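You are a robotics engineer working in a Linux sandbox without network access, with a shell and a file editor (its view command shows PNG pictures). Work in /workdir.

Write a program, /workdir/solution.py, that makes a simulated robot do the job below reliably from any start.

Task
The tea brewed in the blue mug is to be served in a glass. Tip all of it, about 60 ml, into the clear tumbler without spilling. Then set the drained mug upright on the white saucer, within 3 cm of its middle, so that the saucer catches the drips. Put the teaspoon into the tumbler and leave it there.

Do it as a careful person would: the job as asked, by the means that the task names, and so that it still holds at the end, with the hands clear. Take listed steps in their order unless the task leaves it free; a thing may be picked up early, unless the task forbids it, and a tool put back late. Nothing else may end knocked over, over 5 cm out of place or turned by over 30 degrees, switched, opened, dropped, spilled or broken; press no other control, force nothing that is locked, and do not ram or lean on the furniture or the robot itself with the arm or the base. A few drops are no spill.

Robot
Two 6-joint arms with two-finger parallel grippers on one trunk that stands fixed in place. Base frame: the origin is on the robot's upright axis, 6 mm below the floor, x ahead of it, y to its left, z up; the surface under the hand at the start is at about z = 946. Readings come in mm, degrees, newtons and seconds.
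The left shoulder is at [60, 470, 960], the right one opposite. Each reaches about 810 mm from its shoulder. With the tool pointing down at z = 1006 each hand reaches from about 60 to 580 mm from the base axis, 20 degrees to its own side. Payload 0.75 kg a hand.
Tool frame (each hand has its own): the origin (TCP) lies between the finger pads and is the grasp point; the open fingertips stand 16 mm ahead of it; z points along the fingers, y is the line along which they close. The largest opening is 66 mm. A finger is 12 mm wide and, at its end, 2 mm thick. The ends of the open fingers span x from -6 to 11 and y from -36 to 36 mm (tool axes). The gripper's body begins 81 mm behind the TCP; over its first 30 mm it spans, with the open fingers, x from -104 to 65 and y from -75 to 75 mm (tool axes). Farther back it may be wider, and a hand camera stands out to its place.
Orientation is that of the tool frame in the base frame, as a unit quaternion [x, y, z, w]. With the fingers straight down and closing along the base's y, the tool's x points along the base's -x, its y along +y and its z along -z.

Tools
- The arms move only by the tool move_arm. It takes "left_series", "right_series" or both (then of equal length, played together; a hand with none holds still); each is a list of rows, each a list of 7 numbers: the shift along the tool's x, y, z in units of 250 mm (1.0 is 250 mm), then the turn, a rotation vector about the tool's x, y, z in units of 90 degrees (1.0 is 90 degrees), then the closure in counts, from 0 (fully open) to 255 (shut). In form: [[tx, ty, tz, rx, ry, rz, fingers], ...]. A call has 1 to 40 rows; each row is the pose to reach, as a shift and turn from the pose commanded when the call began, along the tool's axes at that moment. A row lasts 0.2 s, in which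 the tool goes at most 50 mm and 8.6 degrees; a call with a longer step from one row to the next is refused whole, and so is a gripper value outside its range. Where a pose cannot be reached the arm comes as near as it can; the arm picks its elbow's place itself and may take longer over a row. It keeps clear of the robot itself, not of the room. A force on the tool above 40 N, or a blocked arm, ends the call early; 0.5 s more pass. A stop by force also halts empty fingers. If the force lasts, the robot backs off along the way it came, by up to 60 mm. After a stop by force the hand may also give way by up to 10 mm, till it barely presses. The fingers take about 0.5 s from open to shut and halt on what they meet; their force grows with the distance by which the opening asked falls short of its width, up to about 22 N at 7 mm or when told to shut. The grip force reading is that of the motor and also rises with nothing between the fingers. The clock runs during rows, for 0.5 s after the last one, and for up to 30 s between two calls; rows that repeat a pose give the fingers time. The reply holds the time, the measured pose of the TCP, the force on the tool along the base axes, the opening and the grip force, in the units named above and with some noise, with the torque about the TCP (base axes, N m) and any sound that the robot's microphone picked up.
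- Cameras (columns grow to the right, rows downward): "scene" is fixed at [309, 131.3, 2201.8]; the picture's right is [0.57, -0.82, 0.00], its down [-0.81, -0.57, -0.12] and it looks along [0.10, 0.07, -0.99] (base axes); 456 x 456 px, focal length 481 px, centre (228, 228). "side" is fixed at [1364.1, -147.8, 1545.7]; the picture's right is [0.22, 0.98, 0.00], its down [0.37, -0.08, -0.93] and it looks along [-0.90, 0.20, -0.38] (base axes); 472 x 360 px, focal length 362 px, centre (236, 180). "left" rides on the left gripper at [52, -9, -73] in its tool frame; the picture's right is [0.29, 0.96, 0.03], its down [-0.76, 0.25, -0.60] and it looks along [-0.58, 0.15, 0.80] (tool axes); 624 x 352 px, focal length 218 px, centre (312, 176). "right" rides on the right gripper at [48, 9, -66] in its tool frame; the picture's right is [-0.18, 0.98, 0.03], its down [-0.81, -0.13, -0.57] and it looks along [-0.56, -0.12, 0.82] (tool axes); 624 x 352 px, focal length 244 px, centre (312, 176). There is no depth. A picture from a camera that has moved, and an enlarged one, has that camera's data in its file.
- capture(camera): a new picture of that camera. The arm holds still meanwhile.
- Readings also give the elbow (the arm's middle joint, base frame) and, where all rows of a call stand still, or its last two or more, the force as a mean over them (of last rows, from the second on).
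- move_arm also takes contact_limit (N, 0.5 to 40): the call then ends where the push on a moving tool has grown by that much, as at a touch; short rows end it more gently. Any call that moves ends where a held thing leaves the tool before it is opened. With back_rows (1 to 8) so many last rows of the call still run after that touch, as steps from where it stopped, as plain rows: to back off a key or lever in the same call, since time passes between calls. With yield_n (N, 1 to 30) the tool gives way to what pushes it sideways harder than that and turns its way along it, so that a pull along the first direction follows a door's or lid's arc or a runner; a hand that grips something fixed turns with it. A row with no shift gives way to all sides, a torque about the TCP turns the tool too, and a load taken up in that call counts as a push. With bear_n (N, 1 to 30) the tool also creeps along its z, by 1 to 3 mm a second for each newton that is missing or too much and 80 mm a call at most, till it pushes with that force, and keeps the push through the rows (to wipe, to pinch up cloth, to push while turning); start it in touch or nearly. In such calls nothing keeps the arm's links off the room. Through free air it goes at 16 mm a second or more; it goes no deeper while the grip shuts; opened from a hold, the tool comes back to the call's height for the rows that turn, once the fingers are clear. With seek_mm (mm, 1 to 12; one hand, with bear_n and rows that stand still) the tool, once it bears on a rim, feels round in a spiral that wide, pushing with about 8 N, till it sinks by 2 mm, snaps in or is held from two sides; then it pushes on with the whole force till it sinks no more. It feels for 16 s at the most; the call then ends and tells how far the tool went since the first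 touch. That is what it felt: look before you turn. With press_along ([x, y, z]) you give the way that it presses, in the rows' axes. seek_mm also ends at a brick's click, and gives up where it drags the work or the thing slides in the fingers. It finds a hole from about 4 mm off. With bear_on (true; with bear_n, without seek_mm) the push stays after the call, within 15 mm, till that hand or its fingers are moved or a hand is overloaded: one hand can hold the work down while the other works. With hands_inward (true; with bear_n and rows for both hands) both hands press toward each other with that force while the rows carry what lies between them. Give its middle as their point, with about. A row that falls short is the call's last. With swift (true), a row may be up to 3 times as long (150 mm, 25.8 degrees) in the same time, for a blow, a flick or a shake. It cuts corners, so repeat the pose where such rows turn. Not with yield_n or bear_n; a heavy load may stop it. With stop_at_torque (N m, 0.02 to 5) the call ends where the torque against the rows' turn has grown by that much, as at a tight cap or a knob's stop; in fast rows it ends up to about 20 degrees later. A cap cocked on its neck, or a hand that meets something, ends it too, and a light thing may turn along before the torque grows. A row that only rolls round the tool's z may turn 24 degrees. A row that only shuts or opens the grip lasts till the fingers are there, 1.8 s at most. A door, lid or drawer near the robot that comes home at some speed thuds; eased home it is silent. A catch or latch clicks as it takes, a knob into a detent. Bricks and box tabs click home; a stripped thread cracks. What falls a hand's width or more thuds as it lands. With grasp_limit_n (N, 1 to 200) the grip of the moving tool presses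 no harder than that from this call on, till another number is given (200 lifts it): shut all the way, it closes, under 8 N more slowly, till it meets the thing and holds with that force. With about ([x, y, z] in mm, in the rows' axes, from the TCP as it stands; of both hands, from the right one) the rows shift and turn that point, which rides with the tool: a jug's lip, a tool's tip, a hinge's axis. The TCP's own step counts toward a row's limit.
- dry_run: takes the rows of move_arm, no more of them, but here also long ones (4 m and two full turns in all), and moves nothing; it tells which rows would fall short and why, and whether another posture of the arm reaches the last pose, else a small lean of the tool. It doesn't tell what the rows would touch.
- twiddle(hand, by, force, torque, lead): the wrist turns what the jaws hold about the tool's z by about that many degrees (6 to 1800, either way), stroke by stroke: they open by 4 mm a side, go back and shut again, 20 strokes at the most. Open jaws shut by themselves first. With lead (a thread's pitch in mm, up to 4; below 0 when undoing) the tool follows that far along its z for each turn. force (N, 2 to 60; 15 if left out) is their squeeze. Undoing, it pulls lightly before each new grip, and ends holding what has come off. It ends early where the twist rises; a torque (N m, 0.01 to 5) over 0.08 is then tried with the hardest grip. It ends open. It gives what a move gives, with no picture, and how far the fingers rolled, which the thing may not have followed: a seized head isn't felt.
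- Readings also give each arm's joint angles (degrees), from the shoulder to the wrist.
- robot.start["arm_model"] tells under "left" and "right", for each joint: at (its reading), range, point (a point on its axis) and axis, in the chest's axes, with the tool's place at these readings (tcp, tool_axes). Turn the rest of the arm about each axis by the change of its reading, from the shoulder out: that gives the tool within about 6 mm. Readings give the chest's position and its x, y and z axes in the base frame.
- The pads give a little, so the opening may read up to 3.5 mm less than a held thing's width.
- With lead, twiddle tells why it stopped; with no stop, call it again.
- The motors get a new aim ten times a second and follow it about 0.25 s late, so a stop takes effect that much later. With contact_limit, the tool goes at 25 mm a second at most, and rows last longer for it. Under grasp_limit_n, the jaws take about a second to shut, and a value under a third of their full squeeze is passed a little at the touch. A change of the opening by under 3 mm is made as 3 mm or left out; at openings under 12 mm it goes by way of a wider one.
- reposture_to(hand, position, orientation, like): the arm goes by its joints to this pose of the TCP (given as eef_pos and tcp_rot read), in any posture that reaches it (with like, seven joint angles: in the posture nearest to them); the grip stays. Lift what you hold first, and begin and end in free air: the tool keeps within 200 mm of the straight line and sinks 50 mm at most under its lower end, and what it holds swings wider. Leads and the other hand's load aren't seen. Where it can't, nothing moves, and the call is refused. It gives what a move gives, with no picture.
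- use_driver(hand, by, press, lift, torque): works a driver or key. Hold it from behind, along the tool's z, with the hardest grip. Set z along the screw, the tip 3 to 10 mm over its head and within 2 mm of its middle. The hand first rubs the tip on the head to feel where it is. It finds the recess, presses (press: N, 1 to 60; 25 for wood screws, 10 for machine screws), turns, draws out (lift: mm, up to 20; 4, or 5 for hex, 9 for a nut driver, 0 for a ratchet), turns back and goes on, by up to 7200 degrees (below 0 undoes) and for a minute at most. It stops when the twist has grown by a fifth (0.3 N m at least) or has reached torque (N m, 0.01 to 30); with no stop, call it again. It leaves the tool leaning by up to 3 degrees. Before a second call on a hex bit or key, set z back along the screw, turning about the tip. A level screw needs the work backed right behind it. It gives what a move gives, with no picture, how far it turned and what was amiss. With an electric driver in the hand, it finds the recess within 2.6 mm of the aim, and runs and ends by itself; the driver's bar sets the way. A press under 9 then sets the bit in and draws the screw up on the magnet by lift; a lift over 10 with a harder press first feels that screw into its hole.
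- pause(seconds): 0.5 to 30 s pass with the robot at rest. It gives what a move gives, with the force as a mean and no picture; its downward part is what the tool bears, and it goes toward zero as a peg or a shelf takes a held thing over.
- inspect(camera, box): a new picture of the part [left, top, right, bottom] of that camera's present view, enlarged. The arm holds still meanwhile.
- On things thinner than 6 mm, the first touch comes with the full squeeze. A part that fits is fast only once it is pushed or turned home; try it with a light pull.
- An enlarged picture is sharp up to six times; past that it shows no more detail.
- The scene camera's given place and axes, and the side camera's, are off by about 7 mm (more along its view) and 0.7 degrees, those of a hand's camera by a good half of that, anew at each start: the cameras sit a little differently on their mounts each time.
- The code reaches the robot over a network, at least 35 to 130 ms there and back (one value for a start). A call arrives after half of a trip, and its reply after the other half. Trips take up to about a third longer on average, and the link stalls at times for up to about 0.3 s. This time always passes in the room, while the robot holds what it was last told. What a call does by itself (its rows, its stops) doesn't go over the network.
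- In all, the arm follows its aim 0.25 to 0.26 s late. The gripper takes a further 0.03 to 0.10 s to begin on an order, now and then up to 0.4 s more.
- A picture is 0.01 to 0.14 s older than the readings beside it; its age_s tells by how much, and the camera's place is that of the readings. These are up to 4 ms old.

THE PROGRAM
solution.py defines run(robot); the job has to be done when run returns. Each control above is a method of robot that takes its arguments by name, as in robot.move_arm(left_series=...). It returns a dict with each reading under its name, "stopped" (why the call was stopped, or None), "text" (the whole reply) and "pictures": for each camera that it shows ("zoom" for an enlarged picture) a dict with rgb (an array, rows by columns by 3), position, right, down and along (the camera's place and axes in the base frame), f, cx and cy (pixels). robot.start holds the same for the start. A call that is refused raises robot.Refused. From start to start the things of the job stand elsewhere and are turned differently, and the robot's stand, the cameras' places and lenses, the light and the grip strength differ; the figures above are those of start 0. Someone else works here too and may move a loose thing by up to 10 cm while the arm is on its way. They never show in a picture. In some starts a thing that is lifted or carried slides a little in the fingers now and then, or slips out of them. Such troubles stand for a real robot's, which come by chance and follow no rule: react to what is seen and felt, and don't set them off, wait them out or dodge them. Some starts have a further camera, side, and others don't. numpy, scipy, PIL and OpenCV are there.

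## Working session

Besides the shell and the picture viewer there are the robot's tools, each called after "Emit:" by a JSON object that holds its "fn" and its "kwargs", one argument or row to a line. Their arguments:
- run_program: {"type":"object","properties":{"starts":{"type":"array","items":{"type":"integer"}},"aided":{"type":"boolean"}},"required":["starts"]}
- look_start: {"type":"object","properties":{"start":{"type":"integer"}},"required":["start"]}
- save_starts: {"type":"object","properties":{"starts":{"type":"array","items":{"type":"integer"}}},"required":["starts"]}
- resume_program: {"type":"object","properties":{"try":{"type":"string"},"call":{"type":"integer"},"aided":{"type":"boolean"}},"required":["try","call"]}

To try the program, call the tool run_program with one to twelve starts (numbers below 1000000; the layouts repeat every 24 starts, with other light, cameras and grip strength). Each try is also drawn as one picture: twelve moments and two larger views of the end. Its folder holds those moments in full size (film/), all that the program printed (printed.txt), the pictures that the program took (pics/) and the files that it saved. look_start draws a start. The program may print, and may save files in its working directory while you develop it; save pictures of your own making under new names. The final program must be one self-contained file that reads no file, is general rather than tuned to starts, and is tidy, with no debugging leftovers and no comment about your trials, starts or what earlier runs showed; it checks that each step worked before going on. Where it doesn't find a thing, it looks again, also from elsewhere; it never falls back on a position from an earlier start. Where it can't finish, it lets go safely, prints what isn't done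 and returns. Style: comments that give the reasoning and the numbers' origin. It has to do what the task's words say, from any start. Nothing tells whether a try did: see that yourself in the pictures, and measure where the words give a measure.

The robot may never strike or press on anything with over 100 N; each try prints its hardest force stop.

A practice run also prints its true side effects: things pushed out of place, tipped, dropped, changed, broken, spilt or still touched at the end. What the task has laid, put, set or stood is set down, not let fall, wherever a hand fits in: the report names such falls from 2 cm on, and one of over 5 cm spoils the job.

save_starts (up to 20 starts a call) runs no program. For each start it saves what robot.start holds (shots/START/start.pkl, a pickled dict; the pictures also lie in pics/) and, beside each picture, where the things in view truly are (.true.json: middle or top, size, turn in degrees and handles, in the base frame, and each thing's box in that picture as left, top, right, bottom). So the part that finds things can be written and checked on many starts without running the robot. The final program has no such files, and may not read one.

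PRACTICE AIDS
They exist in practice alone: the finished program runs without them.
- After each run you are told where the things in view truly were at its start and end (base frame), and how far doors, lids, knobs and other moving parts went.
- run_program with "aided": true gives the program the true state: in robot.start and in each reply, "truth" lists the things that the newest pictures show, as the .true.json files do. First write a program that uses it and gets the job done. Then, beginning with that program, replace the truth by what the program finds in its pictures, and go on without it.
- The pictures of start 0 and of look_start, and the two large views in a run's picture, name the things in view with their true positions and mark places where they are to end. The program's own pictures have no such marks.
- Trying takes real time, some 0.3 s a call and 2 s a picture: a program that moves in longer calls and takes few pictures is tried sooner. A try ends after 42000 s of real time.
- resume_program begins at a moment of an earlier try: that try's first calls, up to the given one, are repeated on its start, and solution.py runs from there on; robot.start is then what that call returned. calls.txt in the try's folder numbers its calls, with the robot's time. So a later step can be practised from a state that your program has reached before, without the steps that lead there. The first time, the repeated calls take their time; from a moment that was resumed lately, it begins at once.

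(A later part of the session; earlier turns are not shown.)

```bash
cd /workdir && cat src/p1_base.py src/p3_arm.py
```

```text
"""Serve the tea: tip the blue mug into the tumbler, stand it on the saucer, put the spoon in the glass.

The overhead camera defines the world: each thing is found there by fitting its outline.
The arms' readings are several degrees off, so each arm keeps an estimate of its own errors,
which every look at a known thing improves. The mug is wider than the jaws and is taken as a
person would take it, with one finger through the handle. Moves are planned on a model of the
arm; where no single grip does a step, the thing is first set down in a better place.

Lengths are in mm and angles in degrees. A pose is a 4 x 4 matrix in the base frame.
"""
import itertools
from collections import namedtuple
from operator import itemgetter

import cv2
import numpy as np
from scipy.spatial.transform import Rotation

# ---------------------------------------------------------------- the things
# Measured on enlarged pictures. Each thing's frame has its origin on the table under its axis;
# x points to the mug's handle and to the spoon's bowl.
MUG_R, MUG_FOOT_R, MUG_H = 40.0, 37.6, 95.0
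# Middle line of the handle as (distance from the axis, height), and its half thickness and width.
HANDLE = np.array([(41, 75), (46, 80), (54, 82), (63.3, 77), (70, 67.6), (72.5, 57.6), (70, 44.8),
                   (62.3, 32), (53.3, 22), (42.2, 16.3)], float)
HANDLE_HALF = (4.1, 6.9)
GLASS_R, GLASS_H, GLASS_FLOOR = 39.8, 92.0, 6.0
SAUCER_R, SAUCER_H, SAUCER_FLOOR = 74.9, 19.0, 6.0
# The spoon from the handle's end to the bowl's tip: (x, half width, height of its edge).
SPOON = np.array([(-70, 0.5, 2.5), (-69, 2.7, 2.4), (-66, 4.3, 2), (-55, 4.4, 1), (-40, 4.1, 3.1),
                  (-20, 3.3, 7.3), (0, 2.4, 11.3), (16, 2.2, 12.9), (23, 3.1, 12.3), (26, 7, 11.3),
                  (31, 10.9, 10.8), (38, 13.1, 10.3), (46, 13.8, 9.8), (54, 12.5, 9.8), (61, 9.9, 9.7),
                  (66.5, 6.4, 9.6), (69.2, 2.9, 9.3), (70, 0.5, 9.3)], float)
SPOON_HALF = 70.0

# ---------------------------------------------------------------- the gripper
OPENING = 66.0                      # widest opening, from the robot's data
TIP = np.array([2.8, 0.0, 16.0])    # middle between the fingertips in the tool frame, likewise

# The world's heights are counted so that the table lies here, near its height in the base frame.
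# How high the overhead camera and each arm really stand above it is measured in every run.
TABLE = 940.0

UP = np.array([0.0, 0.0, 1.0])


class Trouble(Exception):
    """A step did not work; the text says what was seen or felt."""


# ---------------------------------------------------------------- geometry
def unit(v):
    return v / np.maximum(np.linalg.norm(v, axis=-1, keepdims=True), 1e-9)


def wrap(angle):
    return (angle + 180.0) % 360.0 - 180.0


def heading(angle):
    """Level unit vector(s) at that angle from x."""
    a = np.radians(angle)
    return np.stack([np.cos(a), np.sin(a), np.zeros_like(a)], -1)


def bearing(v):
    return np.degrees(np.arctan2(v[..., 1], v[..., 0]))


def shift(x=0.0, y=0.0, z=0.0):
    pose = np.eye(4)
    pose[:3, 3] = x, y, z
    return pose


def turn(axis, angle):
    """Pose(s) turned about axis 'x', 'y' or 'z'."""
    a = np.radians(angle)
    i, j = {'x': (1, 2), 'y': (2, 0), 'z': (0, 1)}[axis]
    pose = np.zeros(np.shape(a) + (4, 4)) + np.eye(4)
    pose[..., i, i] = pose[..., j, j] = np.cos(a)
    pose[..., j, i] = np.sin(a)
    pose[..., i, j] = -np.sin(a)
    return pose


def standing(place, yaw=0.0):
    return shift(*place) @ turn('z', yaw)


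def upright(pose):
    return standing(pose[:3, 3], bearing(pose[:3, 0] - np.cross(UP, pose[:3, 1])))


def placed(pose, at):
    """The pose, turned as it is, at the place of another."""
    return shift(*(at[:3, 3] - pose[:3, 3])) @ pose


def apply(pose, points):
    return points @ np.swapaxes(pose[..., :3, :3], -1, -2) + pose[..., None, :3, 3]


def nudged(pose, twist):
    """The pose shifted by twist[:3] and turned about its own origin by twist[3:] (base axes)."""
    out = pose.copy()
    out[:3, 3] += twist[:3]
    out[:3, :3] = Rotation.from_rotvec(twist[3:], degrees=True).as_matrix() @ pose[:3, :3]
    return out


def twist_between(a, b):
    """The twist for which nudged(a, twist) is b."""
    spin = Rotation.from_matrix(b[:3, :3] @ a[:3, :3].T).as_rotvec(degrees=True)
    return np.concatenate([b[:3, 3] - a[:3, 3], spin])


def tilt_of(pose):
    return np.degrees(np.arccos(np.clip(pose[..., 2, 2], -1, 1)))


def apart(a, b):
    """Level distance between two poses."""
    return float(np.linalg.norm(a[:2, 3] - b[:2, 3]))


def sampled(poses, step, swing):
    """Straight moves through the poses, cut into steps of at most `step` mm and `swing` degrees."""
    out = [poses[0][None]]
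    for a, b in zip(poses, poses[1:]):
        twist = twist_between(a, b)
        n = int(max(np.linalg.norm(twist[:3]) / step, np.linalg.norm(twist[3:]) / swing)) + 1
        parts = np.arange(1, n + 1)[:, None] / n * twist
        leg = np.tile(a, (n, 1, 1))
        leg[:, :3, 3] += parts[:, :3]
        leg[:, :3, :3] = Rotation.from_rotvec(parts[:, 3:], degrees=True).as_matrix() @ a[:3, :3]
        out.append(leg)
    return np.concatenate(out)


def resampled(line, n):
    """n points evenly spread along a polyline."""
    run = np.concatenate([[0], np.cumsum(np.linalg.norm(np.diff(line, axis=0), axis=1))])
    return np.stack([np.interp(np.linspace(0, run[-1], n), run, c) for c in line.T], 1)


inv = np.linalg.inv
first = itemgetter(0)


# ---------------------------------------------------------------- the arms
# Link lengths, and the angle by which the upper arm is cranked, from the robot's arm model.
UPPER_ARM, FOREARM, HAND, CRANK = 305.9, 300.0, 200.0, 11.23
FIRM = 200.0                    # as a limit of the squeeze, this lifts it
MOVING = [0, 1, 3, 4, 5, 6]     # the readings list seven joints, of which the third is fixed


def forward(q):
    """Poses of elbow, wrist and tool, counted from the shoulder."""
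    elbow = turn('z', q[0]) @ turn('y', q[1] + CRANK) @ shift(z=UPPER_ARM)
    wrist = elbow @ turn('y', q[2] - CRANK) @ shift(z=FOREARM)
    return elbow, wrist, wrist @ turn('z', q[3]) @ turn('y', q[4]) @ turn('z', q[5]) @ shift(z=HAND)


def inverse(tool, branch):
    """Joint angles for tool pose(s) counted from the shoulder, with the elbow up and the wrist bent
    to the side that branch (1 or -1) names. Out of reach, the elbow comes out straight."""
    wrist = tool[..., :3, 3] - HAND * tool[..., :3, 2]
    cosine = (np.sum(wrist ** 2, -1) - UPPER_ARM ** 2 - FOREARM ** 2) / (2 * UPPER_ARM * FOREARM)
    bend = np.arccos(np.clip(cosine, -1, 1))
    lean = (np.arctan2(np.hypot(wrist[..., 0], wrist[..., 1]), wrist[..., 2])
            - np.arctan2(FOREARM * np.sin(bend), UPPER_ARM + FOREARM * np.cos(bend)))
    m = turn('y', -np.degrees(lean + bend)) @ turn('z', -bearing(wrist)) @ tool
    q = np.stack([np.radians(bearing(wrist)), lean, bend,
                  np.arctan2(branch * m[..., 1, 2], branch * m[..., 0, 2]),
                  branch * np.arccos(np.clip(m[..., 2, 2], -1, 1)),
                  np.arctan2(branch * m[..., 2, 1], -branch * m[..., 2, 0])], -1)
    return np.degrees(q) + (0, -CRANK, CRANK, 0, 0, 0)


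def leeway(q):
    """Degrees left till the elbow is nearly straight, the wrist so straight that its two rolling
    joints whirl, or one of these at its end."""
    return np.min([q[..., 2] - 26, np.abs(q[..., 4]) - 4, 174 - np.abs(q[..., 3]), 174 - np.abs(q[..., 5])], 0)


def sag(q, load):
    """Degrees by which shoulder and elbow give way: each link's weight times its lever, with the
    factors taken from the readings. load is the share of the mug's weight that hangs on the hand."""
    lean, pitch, roll, bend = np.radians([q[..., 1] + CRANK, q[..., 1] + q[..., 2], q[..., 3], q[..., 4]])
    elbow = UPPER_ARM * np.sin(lean)
    wrist = elbow + FOREARM * np.sin(pitch)
    tool = wrist + HAND * (np.cos(bend) * np.sin(pitch) + np.sin(bend) * np.cos(roll) * np.cos(pitch))
    return np.array([1.42 * elbow + 1.63 * wrist + (0.85 + 1.25 * load) * tool,
                     (0.9 + 1.1 * load) * (tool - elbow)]) / 1000


def hand_balls(opening):
    """Balls (x, y, z, radius) in the tool frame that cover fingers, rails, camera, motor and bracket."""
    balls = [(TIP[0] + a * x, side * (opening / 2 + y), TIP[2] - s, r) for a in (-1, 1) for side in (-1, 1)
             for s, x, y, r in ((6, 3, 1, 3), (17, 5, 4, 5), (30, 7, 7, 7), (45, 10, 12, 9), (64, 15, 15, 12))]
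    balls += [(x, y, -90, 17) for x in (-8, 8) for y in (-62, -40, -15, 15, 40, 62)]
    balls += [(55, y, -81, 16) for y in (-14, 0, 14)]
    balls += [(0, 0, z, 36) for z in (-125, -160, -200)]
    return np.array(balls + [(-45, 0, -125, 24), (-78, 0, -115, 32), (-78, 0, -140, 32)], float)


class Arm:
    """One arm, moved in world poses.

    Two errors stand between a command and the tool. The soft joints stop short of their aim; that
    shows in the readings and is made up for in `follow`. And the tool is not where the readings
    put it; that is estimated from pictures (`learn`). The estimate, `error`, holds an offset on each
    joint, a shift of the whole arm against the overhead camera's world, and the twist by which a
    held thing has slid in the fingers.
    """

    # Waist, shoulder and elbow stay this many degrees behind their aim, whichever way they move.
    FRICTION = np.array([0.15, 1.15, 0.55])

    def __init__(self, robot, side):
        self.robot, self.side = robot, side
        model = robot.start['arm_model'][side]
        self.shoulder = np.add(robot.start['chest position'], model['point'][1])
        # The left arm counts its three rolling joints the other way round.
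        self.signs = np.where([1, 0, 0, 1, 0, 1], np.sign(model['axis'][0][2]), 1)
        self.error = np.zeros(15)
        # The robot's data give 2 to 6 degrees at the hand, and some 15 mm for the overhead camera.
        self.doubt = np.diag(np.array([0.8, 0.8, 0.8, 2.5, 2.5, 2.5, 12, 12, 8] + [1] * 6) ** 2)
        self.opening, self.squeeze = OPENING, FIRM
        self.load, self.cargo = 0.0, np.zeros((0, 4))   # cargo: balls that cover the held thing
        self.strength = 2.73            # the sag at which the shoulder's motor can no longer raise the arm
        self.sense = np.zeros(3)        # the way in which each big joint moved last
        self.droop = np.zeros(3)        # what the sag formula misses in each big joint
        self.trim = np.zeros(3)         # where the wrist's play puts the TCP
        self.q = np.array(model['at'])[MOVING] * self.signs
        self.read(robot.start)
        self.command = self.reading
        self.rest = self.pose
        self.way_back = None            # the stations up to free air; None while the arm is at rest
        self.mount = self.find_mount(robot.start['pictures'][side])

    def read(self, reply):
        self.reading = shift(*reply[self.side + '_eef_pos'])
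        self.reading[:3, :3] = Rotation.from_quat(reply[self.side + '_tcp_rot']).as_matrix()
        self.branch = 1 if reply[self.side + '_joint angles'][5] >= 0 else -1
        q = inverse(shift(*-self.shoulder) @ self.reading, self.branch)
        # The errors change with the posture, so the doubt grows with each joint's travel.
        travel = np.abs(wrap(q - self.q))
        self.doubt[:6, :6] += np.diag(travel * np.repeat([0.004, 0.012], 3))
        self.doubt[6:9, 6:9] += np.eye(3) * min(travel.sum() / 10, 1)
        self.q = q
        self.width = reply[self.side + '_grip_width']

    def links(self, error):
        return shift(*(self.shoulder + error[6:9])) @ np.array(forward(self.q + error[:6]))

    @property
    def pose(self):
        """Where the tool is believed to be."""
        return self.links(self.error)[2]

    def bear(self, load):
        """Under the mug's weight the wrist gives by some degrees more than its readings show."""
        self.doubt[:6, :6] += abs(load - self.load) * np.diag([0, 0.3, 0.3, 2, 1.5, 4]) ** 2
        self.load, self.droop = load, np.zeros(3)

    def slip(self, error):
        return nudged(np.eye(4), error[9:])

    def allow_slip(self, sigma, anew=False):
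        """Widen the doubt in how the held thing sits."""
        if anew:
            self.error[9:], self.doubt[9:], self.doubt[:, 9:] = 0.0, 0.0, 0.0
        self.doubt[9:, 9:] += np.diag(np.square(sigma))

    def joints(self, poses, branch):
        """The joint readings that put the tool at these world poses."""
        return inverse(shift(*-(self.shoulder + self.error[6:9])) @ poses, branch) - self.error[:6]

    def pose_at(self, q):
        return shift(*(self.shoulder + self.error[6:9])) @ forward(q + self.error[:6])[2]

    def balls(self, fingers):
        """Balls that cover the arm as it stands, with or without the fingers and what they hold."""
        elbow, wrist, tool = self.links(self.error)
        hand = hand_balls(self.width)
        hand = np.vstack([hand, self.cargo]) if fingers else hand[hand[:, 3] > 12]
        limbs = resampled(np.array([self.shoulder, elbow[:3, 3], wrist[:3, 3]]), 24)
        return np.vstack([np.c_[apply(tool, hand[:, :3]), hand[:, 3]], np.c_[limbs, np.full(24, 38.0)]])

    # ------------------------------------------------------------ seeing
    def find_mount(self, picture):
        """The camera sits some 4 mm off its stated place; the open fingers in its picture tell where."""
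        view = View.of(picture)
        view.pose = inv(self.reading) @ view.pose
        look = (fingers_outline(self.width), 'dark', 0.15)
        guess = view.search(look, [shift(*(d * view.pose[:3, 2])) for d in range(-15, 16, 3)], 40, 2)[0][1]
        fit = view.fit(look, guess, [5, 5, 5, 0.01, 0.01, 0.01], 3)
        return inv(fit.pose) @ view.pose if fit.support > 0.5 else view.pose

    def view(self):
        view = View.of(self.robot.capture(camera=self.side)['pictures'][self.side])
        view.pose = self.mount
        for side in (-1, 1):
            # Behind the wedge a finger bulges, most of all toward the camera.
            wedge = finger_corners(side, self.width, 46)
            root = [(x, side * (self.width / 2 + y), z) for x, z in ((29, -48), (29, -60), (-22, -60))
                    for y in (4, 25)]
            for part in (wedge, np.vstack([wedge[4:], root])):
                cv2.fillConvexPoly(view.hidden, cv2.convexHull(view.project(part).astype(np.int32)), 1)
        view.hidden = cv2.dilate(view.hidden, np.ones((9, 9), np.uint8))
        view.pose = self.pose @ self.mount
        return view

    def scatter(self):
        """How far the TCP may be from where it is believed to be (one sigma, the worst way)."""
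        slope = np.stack([self.links(self.error + e)[2, :3, 3] - self.pose[:3, 3] for e in np.eye(15)], 1)
        return float(np.sqrt(np.linalg.eigvalsh(slope @ self.doubt @ slope.T)[-1]))

    def learn(self, expect, fit, view, sigma):
        """Kalman update of the arm's errors. expect(error) is the pose that the fit should have given.
        sigma is the doubt in it that has nothing to do with the arm; its distance from the camera
        comes from its size in the picture and is good to 1 % only."""
        now = expect(self.error)
        slope = np.stack([twist_between(now, expect(self.error + 0.01 * e)) / 0.01 for e in np.eye(15)], 1)
        depth = np.append(0.01 * (fit.pose - view.pose)[:3, 3], np.zeros(3))
        noise = np.diag(np.square(sigma)) + np.outer(depth, depth)
        weight = fit.information @ inv(np.eye(6) + noise @ fit.information)
        miss = twist_between(now, fit.pose)
        if miss @ weight @ inv(np.eye(6) + slope @ self.doubt @ slope.T @ weight) @ miss > 4 ** 2:
            # Four sigmas off: something has shifted, and the new picture counts for more than the old ones.
            self.doubt[6:9, 6:9] += 0.5 * np.outer(miss[:3], miss[:3]) * (self.cargo.size == 0)
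            self.doubt[9:, 9:] *= 4
        self.doubt = inv(inv(self.doubt) + slope.T @ weight @ slope)
        self.error = self.error + self.doubt @ slope.T @ weight @ miss

    # ------------------------------------------------------------ moving
    def aim(self, q):
        """The command that brings the readings to q. The wrist sags too, by under a degree."""
        ahead = self.sense * self.FRICTION - np.append(0, sag(q, self.load)) - self.droop
        aimed = forward(q + np.append(ahead, np.zeros(3)))[2]
        lift = (0.65 + 0.3 * self.load) * np.cross(aimed[:3, 2], UP)
        return nudged(aimed @ shift(z=-HAND), np.append(self.shoulder, lift)) @ shift(z=HAND)

    def send(self, commands):
        """Returns why the robot stopped, or None."""
        closure = int(round(255 * (1 - self.opening / OPENING)))
        rows = [(twist_between(np.eye(4), inv(self.command) @ c) / np.repeat([250, 90], 3)).tolist() + [closure]
                for c in commands]
        reply = self.robot.move_arm(grasp_limit_n=self.squeeze, **{self.side + '_series': rows})
        self.read(reply)
        self.command = commands[-1]
        # A row out of reach ends the call too, which only the text tells.
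        stopped = 'fell short of its aim' if 'out of reach' in reply['text'] else reply['stopped']
        if stopped:
            # Rows now count from a pose that the reply doesn't give. Naming one sets that right.
            self.sense, self.command = np.zeros(3), self.reading
            self.reposture(self.q)
        return stopped

    def reposture(self, q):
        """Go by the joints. Returns whether the arm got there."""
        target = self.aim(q)
        try:
            reply = self.robot.reposture_to(
                hand=self.side, position=target[:3, 3].tolist(), like=np.insert(q * self.signs, 2, 0.0).tolist(),
                orientation=Rotation.from_matrix(target[:3, :3]).as_quat().tolist())
        except self.robot.Refused:
            return False
        self.read(reply)
        self.command = self.reading if reply['stopped'] else target
        return not reply['stopped']

    def follow(self, path, touching=False):
        """Play tool poses, one a row. Returns why the robot stopped, or None."""
        commands, last = [self.command], self.q
        postures = self.joints(shift(*-self.trim) @ path, self.branch)
        if (leeway(postures).min() < min(leeway(last) - 1.5, 0)
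                or np.abs(np.diff(np.vstack([last, postures]), axis=0)).max() > 90):
            return 'cannot go that way'
        for q in postures:
            # A joint counts as moving the other way once it has gone 0.25 degrees back.
            self.sense = np.clip(self.sense + (q - last)[:3] / 0.125, -1, 1)
            # The less strength the shoulder has to spare, the fewer degrees it can rise in a row.
            rise = max(2.4 * (self.strength + 0.15 - sag(q, self.load)[0]), 0.5)
            for between in np.linspace(q - wrap(q - last), q, int(max(last[1] - q[1], 0) / rise) + 2)[1:]:
                commands += list(sampled([commands[-1], self.aim(between)], 45, 8)[1:])
            last = q
        # A call takes 40 rows, and its turn has to stay short of half a revolution.
        commands = commands[1:]
        while commands:
            swings = [np.linalg.norm(twist_between(self.command, c)[3:]) for c in commands[:40]]
            n = next((k for k, swing in enumerate(swings) if swing > 160), len(swings))
            stopped = self.send(commands[:n])
            if stopped:
                return stopped
            commands = commands[n:]
        if not touching:
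            self.droop += 0.5 * np.clip((self.q - last)[:3], -0.8, 0.8) * (np.abs(self.sense) == 1)
            play = HAND * (self.reading[:3, 2] - forward(np.append(self.q[:3], last[3:]))[2][:3, 2])
            self.trim += 0.7 * (np.clip(play, -5, 5) - self.trim)
        return None

    def go(self, poses, speed=100.0, spin=25.0, touching=False):
        """Move straight through the poses at that many mm and degrees a second."""
        ahead = list(poses)
        # Friction alone can read as 40 N when the arm is stretched, so a first stop is followed by
        # a slower try. A real obstacle stops that one too.
        for pace in (1.0, 0.4):
            path = sampled([self.pose] + ahead, 0.2 * speed * pace, 0.2 * spin * pace)[1:]
            stopped = self.follow(path, touching)
            if not stopped:
                return
            if 'force' not in stopped:
                break
            here = self.pose
            ahead = list(path[np.argmin([np.linalg.norm(twist_between(here, p) * np.repeat([1, 3], 3))
                                         for p in path]):])
        raise Trouble(f'the {self.side} arm {stopped}')

    def settle(self, pose, within, speed=50.0):
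        """Go to a pose in free air, and again while the readings are more than `within` mm off."""
        for _ in range(3):
            self.go([pose], speed)
            if np.linalg.norm(twist_between(self.pose, pose)[:3]) < within:
                return

    def touch_down(self, start):
        """Lower the tool from a pose till it, or what it holds, rests on something. The force
        reading drowns in friction, but the soft joints then stay behind, at about 0.5 N a mm."""
        for depth in range(4, 49, 4):
            self.go([shift(z=-depth) @ start], 12.0, touching=True)
            if self.pose[2, 3] - start[2, 3] + depth > 5.0:
                # Stay there without pressing on.
                self.sense = np.zeros(3)
                self.send([self.aim(self.q)])
                return
        raise Trouble(f'the {self.side} hand met nothing on its way down')

    def wait(self, seconds):
        self.read(self.robot.pause(seconds=seconds))

    def set_opening(self, opening):
        self.opening = opening
        # A stop halts the fingers as well.
        if self.send([self.command] * 3):
            self.send([self.command] * 3)

    def swing_to(self, pose, branch):
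        """Go by the joints, high above the table: only so can the wrist change to its other side."""
        q = self.joints(pose, branch)
        for share in (0.3, 0.5, 0.7, 1.0):
            self.sense = np.sign(q - self.q)[:3]
            self.droop, self.trim = np.zeros(3), np.zeros(3)
            if self.reposture(q):
                break
            # The robot may find a way from nearer by, so go part of it with the wrist on its present side.
            nearer = self.q + share * (q - self.q)
            nearer[4] = self.branch * max(self.branch * nearer[4], 11)
            steps = np.linspace(self.q, nearer, int(np.abs(nearer - self.q).max() / 4) + 2)[1:]
            self.go([self.pose_at(step) for step in steps], 200.0, 35.0)
        if self.branch != branch:
            raise Trouble(f'the {self.side} wrist did not turn over')

    def retire(self):
        """Back out, slowly at first, and go to rest."""
        if self.way_back is None:
            return
        way, self.way_back = self.way_back, []
        if way:
            self.go(way[:1], 40.0)
            self.go(way)
            self.set_opening(OPENING)
        self.swing_to(self.rest, 1)
        self.way_back = None
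```

```bash
cd /workdir && cat src/p4_table.py src/p5_plan.py
```

```text
# ---------------------------------------------------------------- the table, seen from above
class Table:
    """Where the things stand, as the overhead camera shows them."""

    # The part of the table that is searched: a little more than both arms reach.
    LOW, HIGH, GRAIN = (150.0, -1100.0), (950.0, 1100.0), 2.5

    def __init__(self, robot, arms):
        self.robot, self.arms = robot, arms
        self.rise = 0.0         # correction of the camera's height
        self.places, self.fits = {}, {}
        self.bare, self.others = None, []
        self.whole = self.prepared(robot.start['pictures']['scene'])

    def prepared(self, picture, fingers_of=None):
        """The picture with the arms marked as hidden, but for the fingers of one of them."""
        view = View.of(picture)
        view.pose[2, 3] += self.rise
        for arm in self.arms:
            balls = arm.balls(fingers=arm is not fingers_of)
            radii = (balls[:, 3] + 3) * view.f / view.local(balls[:, :3])[:, 2]
            for (u, v), radius in zip(view.project(balls[:, :3]), radii):
                cv2.circle(view.hidden, (int(u), int(v)), int(radius), 1, -1)
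        return view

    def capture(self, camera):
        return self.prepared(self.robot.capture(camera=camera)['pictures'][camera])

    def zoom(self, point, half, fingers_of=None):
        """A new, enlarged picture of `half` mm around a point."""
        size = np.array(self.whole.hidden.shape[::-1])
        side = int(min(2 * half * self.whole.f / self.whole.local(point)[2], size.min()))
        left, top = np.clip(self.whole.project(point) - side / 2, 0, size - side).astype(int).tolist()
        reply = self.robot.inspect(camera='scene', box=[left, top, left + side, top + side])
        return self.prepared(reply['pictures']['zoom'], fingers_of)

    def candidates(self, name, view, count=3):
        """The likeliest places of a thing in a picture of the table, best first."""
        height = {'mug': 60.0, 'glass': GLASS_H, 'saucer': SAUCER_H, 'spoon': 8.0}[name]
        view = view.from_above(self.LOW, self.HIGH, TABLE + height, self.GRAIN)
        if name in ('glass', 'saucer'):
            outline, kind, step = LOOKS[name]

            def bold(eye):
                # The glass's rim is about a pixel wide here, and blur spreads its edges.
                points, normals = outline(eye)
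                return points + (0.7 * self.GRAIN if name == 'glass' else 0.0) * normals, normals

            middle = standing(np.append(np.add(self.LOW, self.HIGH) / 2, TABLE))
            reach = np.array(view.hidden.shape[::-1]) // 2
            return [pose for _, pose in view.search((bold, kind, step / 2), [middle], reach, 1.0, count)]
        score, yaws = self.blue_patches(view) if name == 'mug' else self.spoon_shapes(view)
        found = []
        for _ in range(count):
            u, v = cv2.minMaxLoc(score)[3]
            found.append(standing(view.at_height(np.array([u, v]), TABLE + height) - height * UP, yaws[v, u]))
            cv2.circle(score, (u, v), int(90 / self.GRAIN), -9.0, -1)
        return found

    def blue_patches(self, view):
        """Nothing else on the table is as blue as the mug: 0.3 above the table in the blue shade."""
        shade, light, free = view.shade('blue'), -view.shade('dark'), view.hidden == 0
        table = np.median(shade[free & (light > np.median(light[free]))])
        blue = np.clip(shade - table - 0.3, 0, 0.5) ** 2 * free
        return cv2.GaussianBlur(blue, (0, 0), 35 / self.GRAIN), np.zeros(shade.shape)

    def spoon_shapes(self, view):
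        """A spoon differs from the table along its handle and in its bowl, and has bare table all
        round it, which a seam or an edge has not. Returns the best agreement and its yaw, per pixel."""
        behind = np.log(cv2.medianBlur(view.rgb, 31)[..., 1].astype(np.float32) + 12)
        differs = np.abs(np.log(view.rgb[..., 1].astype(np.float32) + 12) - behind)
        differs = np.clip(differs / 0.15 - 0.3, 0, 1) * (view.hidden == 0)
        u, v = np.meshgrid(*[np.arange(-38, 39) * self.GRAIN] * 2)
        scores = []
        for c, s, _ in heading(np.arange(0, 360, 4.0)):
            x, y = c * u - s * v, np.abs(s * u + c * v)
            gap = np.hypot(np.maximum(np.abs(x) - SPOON_HALF, 0), np.maximum(y - np.interp(x, *SPOON.T[:2]), 0))
            band = (gap > 6) & (gap < 20)
            parts = (((gap == 0) & (x < 23), 1), ((gap == 0) & (x >= 23), 1),
                     (band, -2), (band & (y < 6), -1))
            kernel = sum(weight * part / part.sum() for part, weight in parts)
            scores.append(cv2.filter2D(differs, -1, kernel.astype(np.float32)))
        return np.max(scores, 0), 4.0 * np.argmax(scores, 0)

    def examine(self, name, guess, reach, yaws=(0,)):
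        """Look closely for a thing at the height of a guess and within `reach` mm of it."""
        look = LOOKS[name]
        middle = self.whole.trace(look[0], guess)[0].mean(0)
        view = self.zoom(middle, 85 + reach)
        scale = view.f / view.local(middle)[2]
        start = view.search(look, [guess @ turn('z', yaw) for yaw in yaws], reach * scale, 2.0)[0][1]
        start[:3, 3] = view.at_height(view.project(start[:3, 3]), guess[2, 3])
        # A free height takes up a size that is a few percent off, and tells the camera's own height.
        fit = view.fit(look, start, [10, 10, 25, 0.01, 0.01, 10 if name in ('mug', 'spoon') else 0.01])
        seen = view.trace(look[0], fit.pose)[0].mean(0)
        fit.above = fit.pose[2, 3] - guess[2, 3]
        fit.pose[:3, 3] += view.at_height(view.project(seen), seen[2] - fit.above) - seen
        fit.view = view
        return fit

    @staticmethod
    def toward_handle(view, mug):
        """The mug's pose, turned so that its handle covers the blue that shows beside its body."""
        blue = view.shade('blue')
        blue = np.clip(blue - np.median(blue) - 0.15, -0.1, 0.3) * (view.hidden == 0)
        rims = [(MUG_R + 3) * heading(np.arange(0, 360, 10.0)) + z * UP for z in (0, MUG_H)]
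        cv2.fillConvexPoly(blue, cv2.convexHull(view.project(apply(mug, np.vstack(rims))).astype(np.int32)), 0)
        poses = mug @ turn('z', np.arange(360.0))
        covered = values_at(cv2.GaussianBlur(blue, (0, 0), 4), view.project(apply(poses, handle_line(30))))
        return poses[np.argmax(covered.sum(1))]

    def find(self, name, views):
        """Search the pictures for a thing and note its place. Returns whether it was found."""
        yaws = (-4, -2, 0, 2, 4, 176, 178, 180, 182, 184) if name == 'spoon' else (0,)
        for guess in (guess for view in views for guess in self.candidates(name, view)):
            fit = self.examine(name, guess, 80 if name == 'mug' else 30, yaws)
            if name == 'mug':
                on_saucer = 'saucer' in self.places and apart(fit.pose, self.places['saucer']) < SAUCER_R
                guess = shift(z=SAUCER_FLOOR * on_saucer) @ self.toward_handle(fit.view, fit.pose)
                fit = self.examine(name, guess, 8, range(-5, 6))
            if fit.in_view >= 0.6 and fit.support >= (0.5 if name == 'spoon' else 0.6) and abs(fit.above) < 70:
                self.places[name], self.fits[name] = fit.pose, fit
                return True
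        return False

    def confirm(self, name):
        """Make sure that nobody has moved a thing, as far as the arms leave it in view."""
        place = self.places[name]
        fit = self.examine(name, place, 4)
        if fit.in_view > 0.4 and (fit.support < 0.35 or apart(fit.pose, place) > 7):
            raise Trouble(f'the {name} is no longer where it was')

    def level(self):
        """The rims' sizes in the picture tell how high the camera is above the table."""
        rise = -np.median([fit.above for name, fit in self.fits.items() if name != 'spoon'] or [0.0])
        for name, fit in self.fits.items():
            seen = fit.view.trace(LOOKS[name][0], fit.pose)[0].mean(0)
            sight = seen - self.whole.pose[:3, 3]
            self.places[name] = shift(*(-rise * sight[:2] / sight[2])) @ fit.pose
        self.rise += rise
        self.whole.pose[2, 3] += rise

    def chart(self):
        """Note where the table is bare, and what else stands on it. Bare table has no edges and is
        about as bright as beside the things, which floor and robot are not."""
        view = self.whole.from_above(self.LOW, self.HIGH, TABLE, self.GRAIN)
        shade = cv2.GaussianBlur(np.log(view.rgb.astype(np.float32) + 12), (0, 0), 1.0)
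        edges = np.abs(shade - cv2.GaussianBlur(shade, (0, 0), 2.5)).max(2) > 0.06
        around = view.project(apply(np.array(list(self.places.values())), 100 * heading(np.arange(0, 360, 10.0))))
        dim = shade[..., 1] < np.median(values_at(shade[..., 1], around)) - 0.4
        taken = (edges | dim | (view.hidden > 0)).astype(np.uint8)
        taken[[0, -1]] = taken[:, [0, -1]] = 1
        self.bare = view, cv2.distanceTransform(1 - taken, cv2.DIST_L2, 3) * self.GRAIN
        # Heights don't show from above. Roundish things of a cup's size are taken to be tall.
        self.others = []
        shown = taken * (cv2.dilate(view.hidden, disc(5)) == 0)
        count, labels = cv2.connectedComponents(cv2.morphologyEx(shown, cv2.MORPH_CLOSE, np.ones((7, 7))))
        for label in range(1, count):
            hull = cv2.convexHull(np.argwhere(labels.T == label))
            centre, radius = cv2.minEnclosingCircle(hull)
            place = standing(view.at_height(np.array(centre), TABLE + 50))
            if (25 < radius * self.GRAIN < 85 and cv2.contourArea(hull) > 1.3 * radius ** 2
                    and view.shows(np.array(centre))
                    and all(apart(place, known) > 80 for known in self.places.values())):
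                self.others.append((*place[:2, 3], radius * self.GRAIN, 110.0))

    def room(self, points):
        """How far bare table reaches around each point."""
        view, distance = self.bare
        return values_at(distance, view.project(points))


# ---------------------------------------------------------------- grips and goals
# tool, entry: the tool's pose in the thing's frame when it holds it, and when the open jaws go in.
# widths: what the jaws read when they hold it. firm: whether the thing can be tipped in this grip;
# the others only do to set it down elsewhere.
Grip = namedtuple('Grip', 'name tool entry opening widths dislike firm')
Hold = namedtuple('Hold', 'arm branch grip')
# paths: the ways to choose from, each a row of the thing's poses that begins in free air.
Goal = namedtuple('Goal', 'paths dislike lets_go rights_itself')

CARRY = 45.0    # things are carried just high enough to pass over the saucer
DEPTH = 24.0    # the mug is held this far behind the fingertips, which leaves it room to slide
LOOSE = 16.0    # an opening in which a handle is just free
EMPTY = 0.6     # shut jaws that read less than this hold nothing


def mug_grips():
    def through(spot, depth, yaw, pitch):
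        return spot @ turn('z', yaw) @ turn('y', 90 + pitch) @ shift(*(depth * UP - TIP))

    grips = []
    # From the side, one finger through the handle. Below its crest the bow is straight enough to lie
    # flat between the pads; on the crest the squeeze would twist it and drive it off the wedges.
    spot = shift(69, 0, 45) @ turn('y', 20)
    for side, pitch, skew in itertools.product((90, -90), (23, 29, 35, 41), (-20, -10, 0, 10, 20)):
        # Taken askew, the mug turns square to the jaws as they go in.
        tool, entry = (through(spot, depth, side, pitch) for depth in (DEPTH, 12))
        entry = standing(spot[:3, 3], skew) @ shift(*-spot[:3, 3]) @ entry
        dislike = (skew / 17) ** 2 + ((pitch - 23) / 20) ** 2
        grips.append(Grip('mug', tool, entry, 24.0, (5.0, 16.0), dislike, True))
    for around, side, pitch in itertools.product(range(60, 301, 30), (90, -90), (50, 65, 80)):
        # By the wall from above.
        tool = turn('z', around) @ through(shift(MUG_R - 2.5, 0, MUG_H - 6), DEPTH, side, pitch)
        grips.append(Grip('mug', tool, tool, 32.0, (EMPTY, 16.0), 1.5 + ((85 - pitch) / 45) ** 2, False))
    return grips


def spoon_grips():
    grips = []
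    # By the handle's edges, from where it stands 6 mm high; nearer its end the tips get no purchase.
    # Slanted jaws have one tip in the air, so they need the neck, which stands higher still.
    spots = [(-23, 0)] + [(-8, roll) for roll in (-14, 0, 14)] + [(6, roll) for roll in (-42, -28, 28, 42)]
    for (x, roll), yaw, lean, skew in itertools.product(spots, (0, 180), range(-42, 57, 14), (-25, 0, 25)):
        spot = shift(x, 0, np.interp(x, SPOON[:, 0], SPOON[:, 2]) - 1)
        slant = turn('x', roll) @ turn('y', 180 - lean) @ turn('z', yaw) @ shift(*-TIP)
        lowest = min(apply(spot @ slant, finger_corners(side, LOOSE, 1))[:, 2].min() for side in (-1, 1))
        slant = slant @ shift(z=-lowest / slant[2, 2])
        # Leaning, a fingertip stands on one corner, which counts the more the lower the handle is.
        dislike = (roll / 40) ** 2 + (lean / (6 * spot[2, 3] + 8)) ** 4 + (skew / 30) ** 2
        grips.append(Grip('spoon', spot @ slant, spot @ turn('z', skew) @ slant, 28.0, (EMPTY, 11.0), dislike, True))
    return grips


GRIPS = {'mug': mug_grips(), 'spoon': spoon_grips()}

# Balls (x, y, z, radius) that cover a carried thing, and upright cylinders (x, radius, top) that
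# cover a standing one.
CARRIED = {'mug': np.array([(*26 * heading(a)[:2], z, 16) for a in np.arange(0, 360, 45.0) for z in (14, 81)]
                           + [(0, 0, MUG_H / 2, MUG_R)]),
           'spoon': np.array([(-60, 0, 3, 10), (0, 0, 9, 8), (30, 0, 8, 14), (56, 0, 8, 14)], float)}
STANDING = {'mug': [(0, MUG_R, MUG_H), (62, 16, 86)], 'glass': [(0, GLASS_R, GLASS_H)],
            'saucer': [(0, SAUCER_R, SAUCER_H)], 'spoon': [(-47, 24, 8), (0, 24, 14), (47, 24, 14)]}

# The pour as (tilt, lip short of the glass's axis, lip above its rim). 60 ml reach the lip at about
# 67 degrees and 90 ml at 60, so the lip is in place by 55. It stays as low as 14 mm between the
# mug's wall and the rim allow, and a little short of the middle because a full stream arcs forward.
POUR = np.array([(0, 70, 48), (15, 60, 47), (30, 43, 46), (45, 21, 43), (55, 9, 39), (65, 7, 31),
                 (75, 7, 24), (88, 5, 19), (100, 3, 17), (112, 1, 17)], float)


def pouring(glass):
    """From any side of the glass, over the lip opposite the handle or a little beside it."""
    tilt, short, above = POUR.T
    lips = np.array([shift(-x, 0, GLASS_H + z) for x, z in zip(short, above)]) @ turn('y', tilt)
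    choices = list(itertools.product(range(0, 360, 10), (-30, -15, 0, 15, 30)))
    paths = [standing(glass[:3, 3], way) @ lips @ shift(-MUG_R, 0, -MUG_H) @ turn('z', 180 + beside)
             for way, beside in choices]
    return Goal(np.array(paths), np.array([(beside / 60) ** 2 for _, beside in choices]), False, False)


def setting_down(places, dislike=0.0):
    above = places.copy()
    above[:, 2, 3] = TABLE + CARRY
    return Goal(np.stack([above, places], 1), dislike, True, True)


def onto_saucer(saucer):
    return setting_down(shift(z=SAUCER_FLOOR) @ saucer @ turn('z', np.arange(0, 360, 10.0)))


def into_glass(glass):
    """Bowl first down the middle, then leaning toward the rim on which it is to rest."""
    choices = list(itertools.product(range(0, 360, 15), (-20, 20), (2, 10, 22)))
    tip = shift(-SPOON_HALF, 0, -SPOON[-1, 2])
    paths = [[standing(glass[:3, 3], way) @ shift(-x * np.sign(lean), 0, z) @ turn('y', 90 + share * lean) @ tip
              for x, z, share in ((3, GLASS_H + 35, 0.4), (3, GLASS_H, 0.4), (8, 45, 0.5), (15, GLASS_FLOOR + gap, 1))]
             for way, lean, gap in choices]
    # Leaning away from the hand, it sinks out of the jaws by itself. It is let go above the floor
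    # only where the fingers would otherwise come too near the rim.
    return Goal(np.array(paths), np.array([0.5 * (lean > 0) + (gap / 14) ** 2 for _, lean, gap in choices]),
                True, False)


# ---------------------------------------------------------------- planning
def shortfall(value, least, ample):
    """0 where the value is ample, 3 at the least that is safe, and infinite a quarter of the way beyond."""
    share = np.maximum((ample - value) / (ample - least), 0)
    return np.where(share > 1.25, np.inf, share ** 2 + 2 * share ** 8)


def overhead(arm, tools):
    """The tool poses raised clear of everything, and drawn in till the wrist is 540 mm from the shoulder."""
    out = tools.copy()
    out[..., 2, 3] = np.maximum(out[..., 2, 3], TABLE + 240)
    wrist = out[..., :3, 3] - HAND * out[..., :3, 2] - arm.shoulder
    excess = np.hypot(wrist[..., 0], wrist[..., 1]) - np.sqrt(np.maximum(540 ** 2 - wrist[..., 2] ** 2, 200 ** 2))
    out[..., :3, 3] -= np.maximum(excess, 0)[..., None] * heading(bearing(wrist))
    return out


def way_in(arm, tools):
    """Stations on the way to a grip: overhead, two for looking, 45 mm before the thing, and at it."""
    near = tools @ shift(z=-45)
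    # A level hand has to come down behind the thing. A steep one is above it already, and with the
    # arm stretched it has to give way toward the shoulder as it rises.
    level = np.hypot(tools[..., 0, 2], tools[..., 1, 2])[..., None, None] ** 4
    back = near + level * (shift(z=15) @ tools @ shift(z=-85) - near)
    top = overhead(arm, back)
    second = back + 0.15 * (1 - level) * (top - back)
    return np.stack([top, back + 0.42 * (top - back), second, near, tools], -3)


def as_gripped(grip, place):
    """The thing's pose once it has turned square to the jaws."""
    return place @ placed(grip.entry, grip.tool) @ inv(grip.tool)


class Planner:
    """Chooses among grips and paths by cost: the sum of what each lacks in margin."""

    REGRIP = 3.0    # cost of having to set the thing down and take it anew

    def __init__(self, table, arms):
        self.table, self.arms = table, arms
        self.failed = []    # holds that did not work

    def gaps(self, balls, radii, arm, but):
        """Least distance, for each path, between the balls and all that stands on the table."""
        cylinders = [(*(place @ shift(x))[:2, 3], radius, top, name == 'glass')
                     for name, place in self.table.places.items() if name != but for x, radius, top in STANDING[name]]
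        cylinders += [(*other.rest[:2, 3], 110.0, 600.0, False) for other in self.arms if other is not arm]
        gap = np.inf
        for x, y, radius, top, hollow in cylinders + [(*other, False) for other in self.table.others]:
            beside = np.hypot(balls[..., 0] - x, balls[..., 1] - y) - radius
            beside = np.abs(beside) if hollow else np.maximum(beside, 0)
            gap = np.minimum(gap, (np.hypot(beside, np.maximum(balls[..., 2] - TABLE - top, 0)) - radii).min((1, 2)))
        return gap

    def cost(self, hold, tools, lifted=False, swept=False, opening=LOOSE):
        """Cost of each row of tool poses. lifted: the thing's weight is on the hand. swept: the
        thing itself has to keep clear of the others too."""
        arm, branch, grip = hold
        q = arm.joints(tools, branch)
        low, high = q.min(1).T, q.max(1).T
        load = float(lifted and grip.name == 'mug')
        # The joints' ranges, less some degrees. With the elbow under 40, friction reads as a force
        # that stops the arm. With the wrist straight its two rolling joints whirl, and it may come
        # nearer to that when it makes up for a mug that slides.
        cost = (shortfall(high[1], 67, 58) + 2 * shortfall(low[2], 42, 64) + shortfall(high[2], 160, 145)
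                + shortfall((branch * q[..., 4]).min(1), 11 + 3 * load, 25 + 7 * load)
                + shortfall(low[4], -99, -88) + shortfall(high[4], 120, 110)
                + shortfall(np.abs(q[..., [3, 5]]).max((1, 2)), 165, 145)
                + shortfall(sag(q, load)[0].max(1), arm.strength, arm.strength - 0.2))
        cost[(np.abs(np.diff(q, axis=1)) > 90).any((1, 2))] = np.inf
        able = np.isfinite(cost)
        if not able.any():
            return cost
        tools, q = tools[able], q[able]
        hand = hand_balls(opening)
        body = hand[:, 3] > 12
        elbow = arm.shoulder + (turn('z', q[..., 0]) @ turn('y', q[..., 1] + CRANK))[..., None, :3, 2] * UPPER_ARM
        forearm = elbow + np.linspace(0, 0.85, 6)[:, None] * (apply(tools, -HAND * UP[None]) - elbow)
        balls = apply(tools, hand[:, :3])
        # The fingers are what the cameras aim, so they do with 5 mm less margin than the rest.
        gap = np.minimum(self.gaps(balls, hand[:, 3] - 5 * ~body, arm, grip.name),
                         self.gaps(forearm, 38.0, arm, grip.name))
        if swept:
            thing = CARRIED[grip.name]
            gap = np.minimum(gap, self.gaps(apply(tools @ inv(grip.tool), thing[:, :3]), thing[:, 3], arm, grip.name))
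        floor = (balls[:, :, body, 2] - hand[body, 3]).min((1, 2)) - TABLE
        cost[able] += 2 * shortfall(gap, 6, 26) + shortfall(floor, 8, 22)
        return cost

    def entry_cost(self, hold, places, leaving=False):
        """Cost of reaching for the thing at each place, or of leaving it there."""
        grip = hold.grip
        way = way_in(hold.arm, places @ (placed(grip.tool, grip.entry) if leaving else grip.entry))
        parts = np.arange(3)[:, None, None] / 3
        between = way[:, :-1, None] + parts * np.diff(way, axis=1)[:, :, None]
        tools = np.concatenate([between.reshape(len(way), -1, 4, 4), way[:, -1:]], 1)
        return self.cost(hold, tools, opening=LOOSE if leaving else grip.opening)

    def goal_cost(self, hold, goal):
        if not (hold.grip.firm or goal.rights_itself):
            return np.full(len(goal.paths), np.inf)
        cost = goal.dislike + self.cost(hold, goal.paths @ hold.grip.tool, lifted=True)
        able = np.isfinite(cost)
        if goal.lets_go and able.any():
            cost[able] += 0.5 * self.entry_cost(hold, goal.paths[able, -1], leaving=True)
        return cost

    def lift_off(self, hold, place):
        """Cost, last pose on the table and first pose in the air. At full stretch the shoulder cannot
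        raise the mug, so from there it is first drawn nearer on the table."""
        inward = bearing(hold.arm.shoulder - place[:3, 3])
        choices = list(itertools.product((0, 15, 30, 50, 75), (0, -30, 30, -60, 60), (0, 25)))
        parts = np.linspace(0, 1, 4)
        slides = np.array([[shift(*part * far * heading(inward + aside)) for part in parts]
                           for far, aside, _ in choices]) @ place
        lifts = np.array([[shift(*part * (CARRY * UP + slant * heading(inward + aside))) for part in parts]
                          for _, aside, slant in choices]) @ slides[:, -1:]
        far, tool = np.array(choices)[:, 0], hold.grip.tool
        cost = (np.where(far > 0, 0.2 + far / 200 + 0.3 * self.cost(hold, slides[:, 1:] @ tool, swept=True), 0)
                + 0.5 * self.cost(hold, lifts @ tool, lifted=True)
                + 0.2 * self.cost(hold, lifts[:, 2:] @ tool, swept=True))
        k = np.argmin(cost)
        return cost[k], slides[k, -1], lifts[k, -1]

    def route(self, hold, start, end):
        """Cost and corners of the best way for the held thing: straight, round the glass or over it."""
        middle = nudged(start, twist_between(start, end) / 2)
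        ways = [[end]]
        for around, radius in itertools.product(np.arange(0, 360, 45.0), (130, 230)):
            corner = middle.copy()
            corner[:2, 3] = (self.table.places['glass'][:3, 3] + radius * heading(around))[:2]
            ways.append([corner, end])
        ways.append([shift(z=max(TABLE + MUG_H + 30 - pose[2, 3], 1)) @ pose for pose in (start, end)] + [end])
        best = np.inf, None
        for way in ways:
            poses = sampled([start] + way, 20, 6)
            steps = np.diff(poses[:, :3, 3], axis=0)
            swing = np.linalg.norm(twist_between(start, end)[3:])
            effort = (np.linalg.norm(steps, axis=1).sum() + 4 * np.abs(steps[:, 2]).sum() + 2 * swing) / 2000
            lack = self.cost(hold, poses[None, 1:] @ hold.grip.tool, lifted=True, swept=True)[0]
            best = min(best, (0.5 * lack + effort, way), key=first)
            if lack < 0.1:
                break
        return best

    def onward(self, hold, start, goals, bound=np.inf):
        """Cost, route and path for the first goal, chosen with an eye to the later ones."""
        costs = self.goal_cost(hold, goals[0])
        # A path that begins near the present pose is the likelier to be reachable from it.
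        paths = goals[0].paths
        turns = np.linalg.norm(paths[:, 0, :3, :3] - start[:3, :3], axis=(1, 2))
        best = bound, None, None
        for tried, k in enumerate(np.argsort(costs + 0.1 * turns)[:30]):
            if costs[k] >= best[0] or (tried >= 4 and best[1]):
                break
            cost, way = self.route(hold, start, paths[k, 0])
            cost += costs[k]
            if goals[1:] and cost < best[0]:
                cost += self.onward(hold, paths[k, 0], goals[1:], self.REGRIP)[0]
            if cost < best[0]:
                best = cost, way, paths[k]
        return best

    def holds(self, name):
        return [Hold(*choice) for choice in itertools.product(self.arms, (1, -1), GRIPS[name])]

    def dislike(self, hold):
        """A hold that failed is liked less, and so are others of that arm at the same spot."""
        alike = [0.7 + 0.7 * (other.grip is hold.grip) for other in self.failed
                 if other.arm is hold.arm and apart(other.grip.tool, hold.grip.tool) < 7]
        return hold.grip.dislike + sum(alike)

    def outlook(self, hold, goals):
        """The least that the goals can cost in this hold, leaving the routes aside."""
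        costs = [self.goal_cost(hold, goal).min() for goal in goals]
        return self.dislike(hold) + costs[0] + np.minimum(costs[1:], self.REGRIP).sum()

    def best_hold(self, name, place, goals):
        """Cost and hold in which to take the thing from that place to the goals; None if there is none."""
        entries = [(self.entry_cost(hold, place[None])[0], hold) for hold in self.holds(name)]
        ranked = sorted(((entry + self.outlook(hold, goals), entry + self.dislike(hold), hold)
                         for entry, hold in entries if np.isfinite(entry)), key=first)
        best = np.inf, None
        for tried, (least, spent, hold) in enumerate(ranked):
            if least >= best[0] or (tried >= 6 and best[1]):
                break
            lift, _, lifted = self.lift_off(hold, as_gripped(hold.grip, place))
            cost, way, _ = self.onward(hold, lifted, goals, best[0] - spent)
            if way and spent + lift + cost < best[0]:
                best = spent + lift + cost, hold
        return best

    def bare_places(self, name):
        grid = itertools.product(range(340, 720, 40), range(-640, 680, 40))
        places = np.concatenate([shift(x, y, TABLE) @ turn('z', np.arange(0, 360, 30.0)) for x, y in grid])
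        for x, radius, _ in STANDING[name]:
            places = places[self.table.room((places @ shift(x))[:, :3, 3]) > radius + 25]
        return places

    def better_places(self, name, goals):
        """The goal of setting the thing down on bare table from where the goals can be reached.
        As a last resort any place will do, the nearer to the goal the better: a new grip opens new ways."""
        places = self.bare_places(name)

        def distances(pose):
            return np.linalg.norm(places[:, :2, 3] - pose[:2, 3], axis=1)

        worth = 3 * self.REGRIP + distances(goals[0].paths[0, -1]) / 100
        for arm, firm in itertools.product(self.arms, (True, False)):
            outlooks = [(self.outlook(hold, goals), hold) for hold in self.holds(name)
                        if hold.arm is arm and hold.grip.firm == firm]
            for outlook, hold in sorted(outlooks, key=first)[:6]:
                if outlook < worth.max():
                    worth = np.minimum(worth, outlook + self.entry_cost(hold, places))
        return setting_down(places, 2 * worth + distances(self.table.places[name]) / 1000)
```

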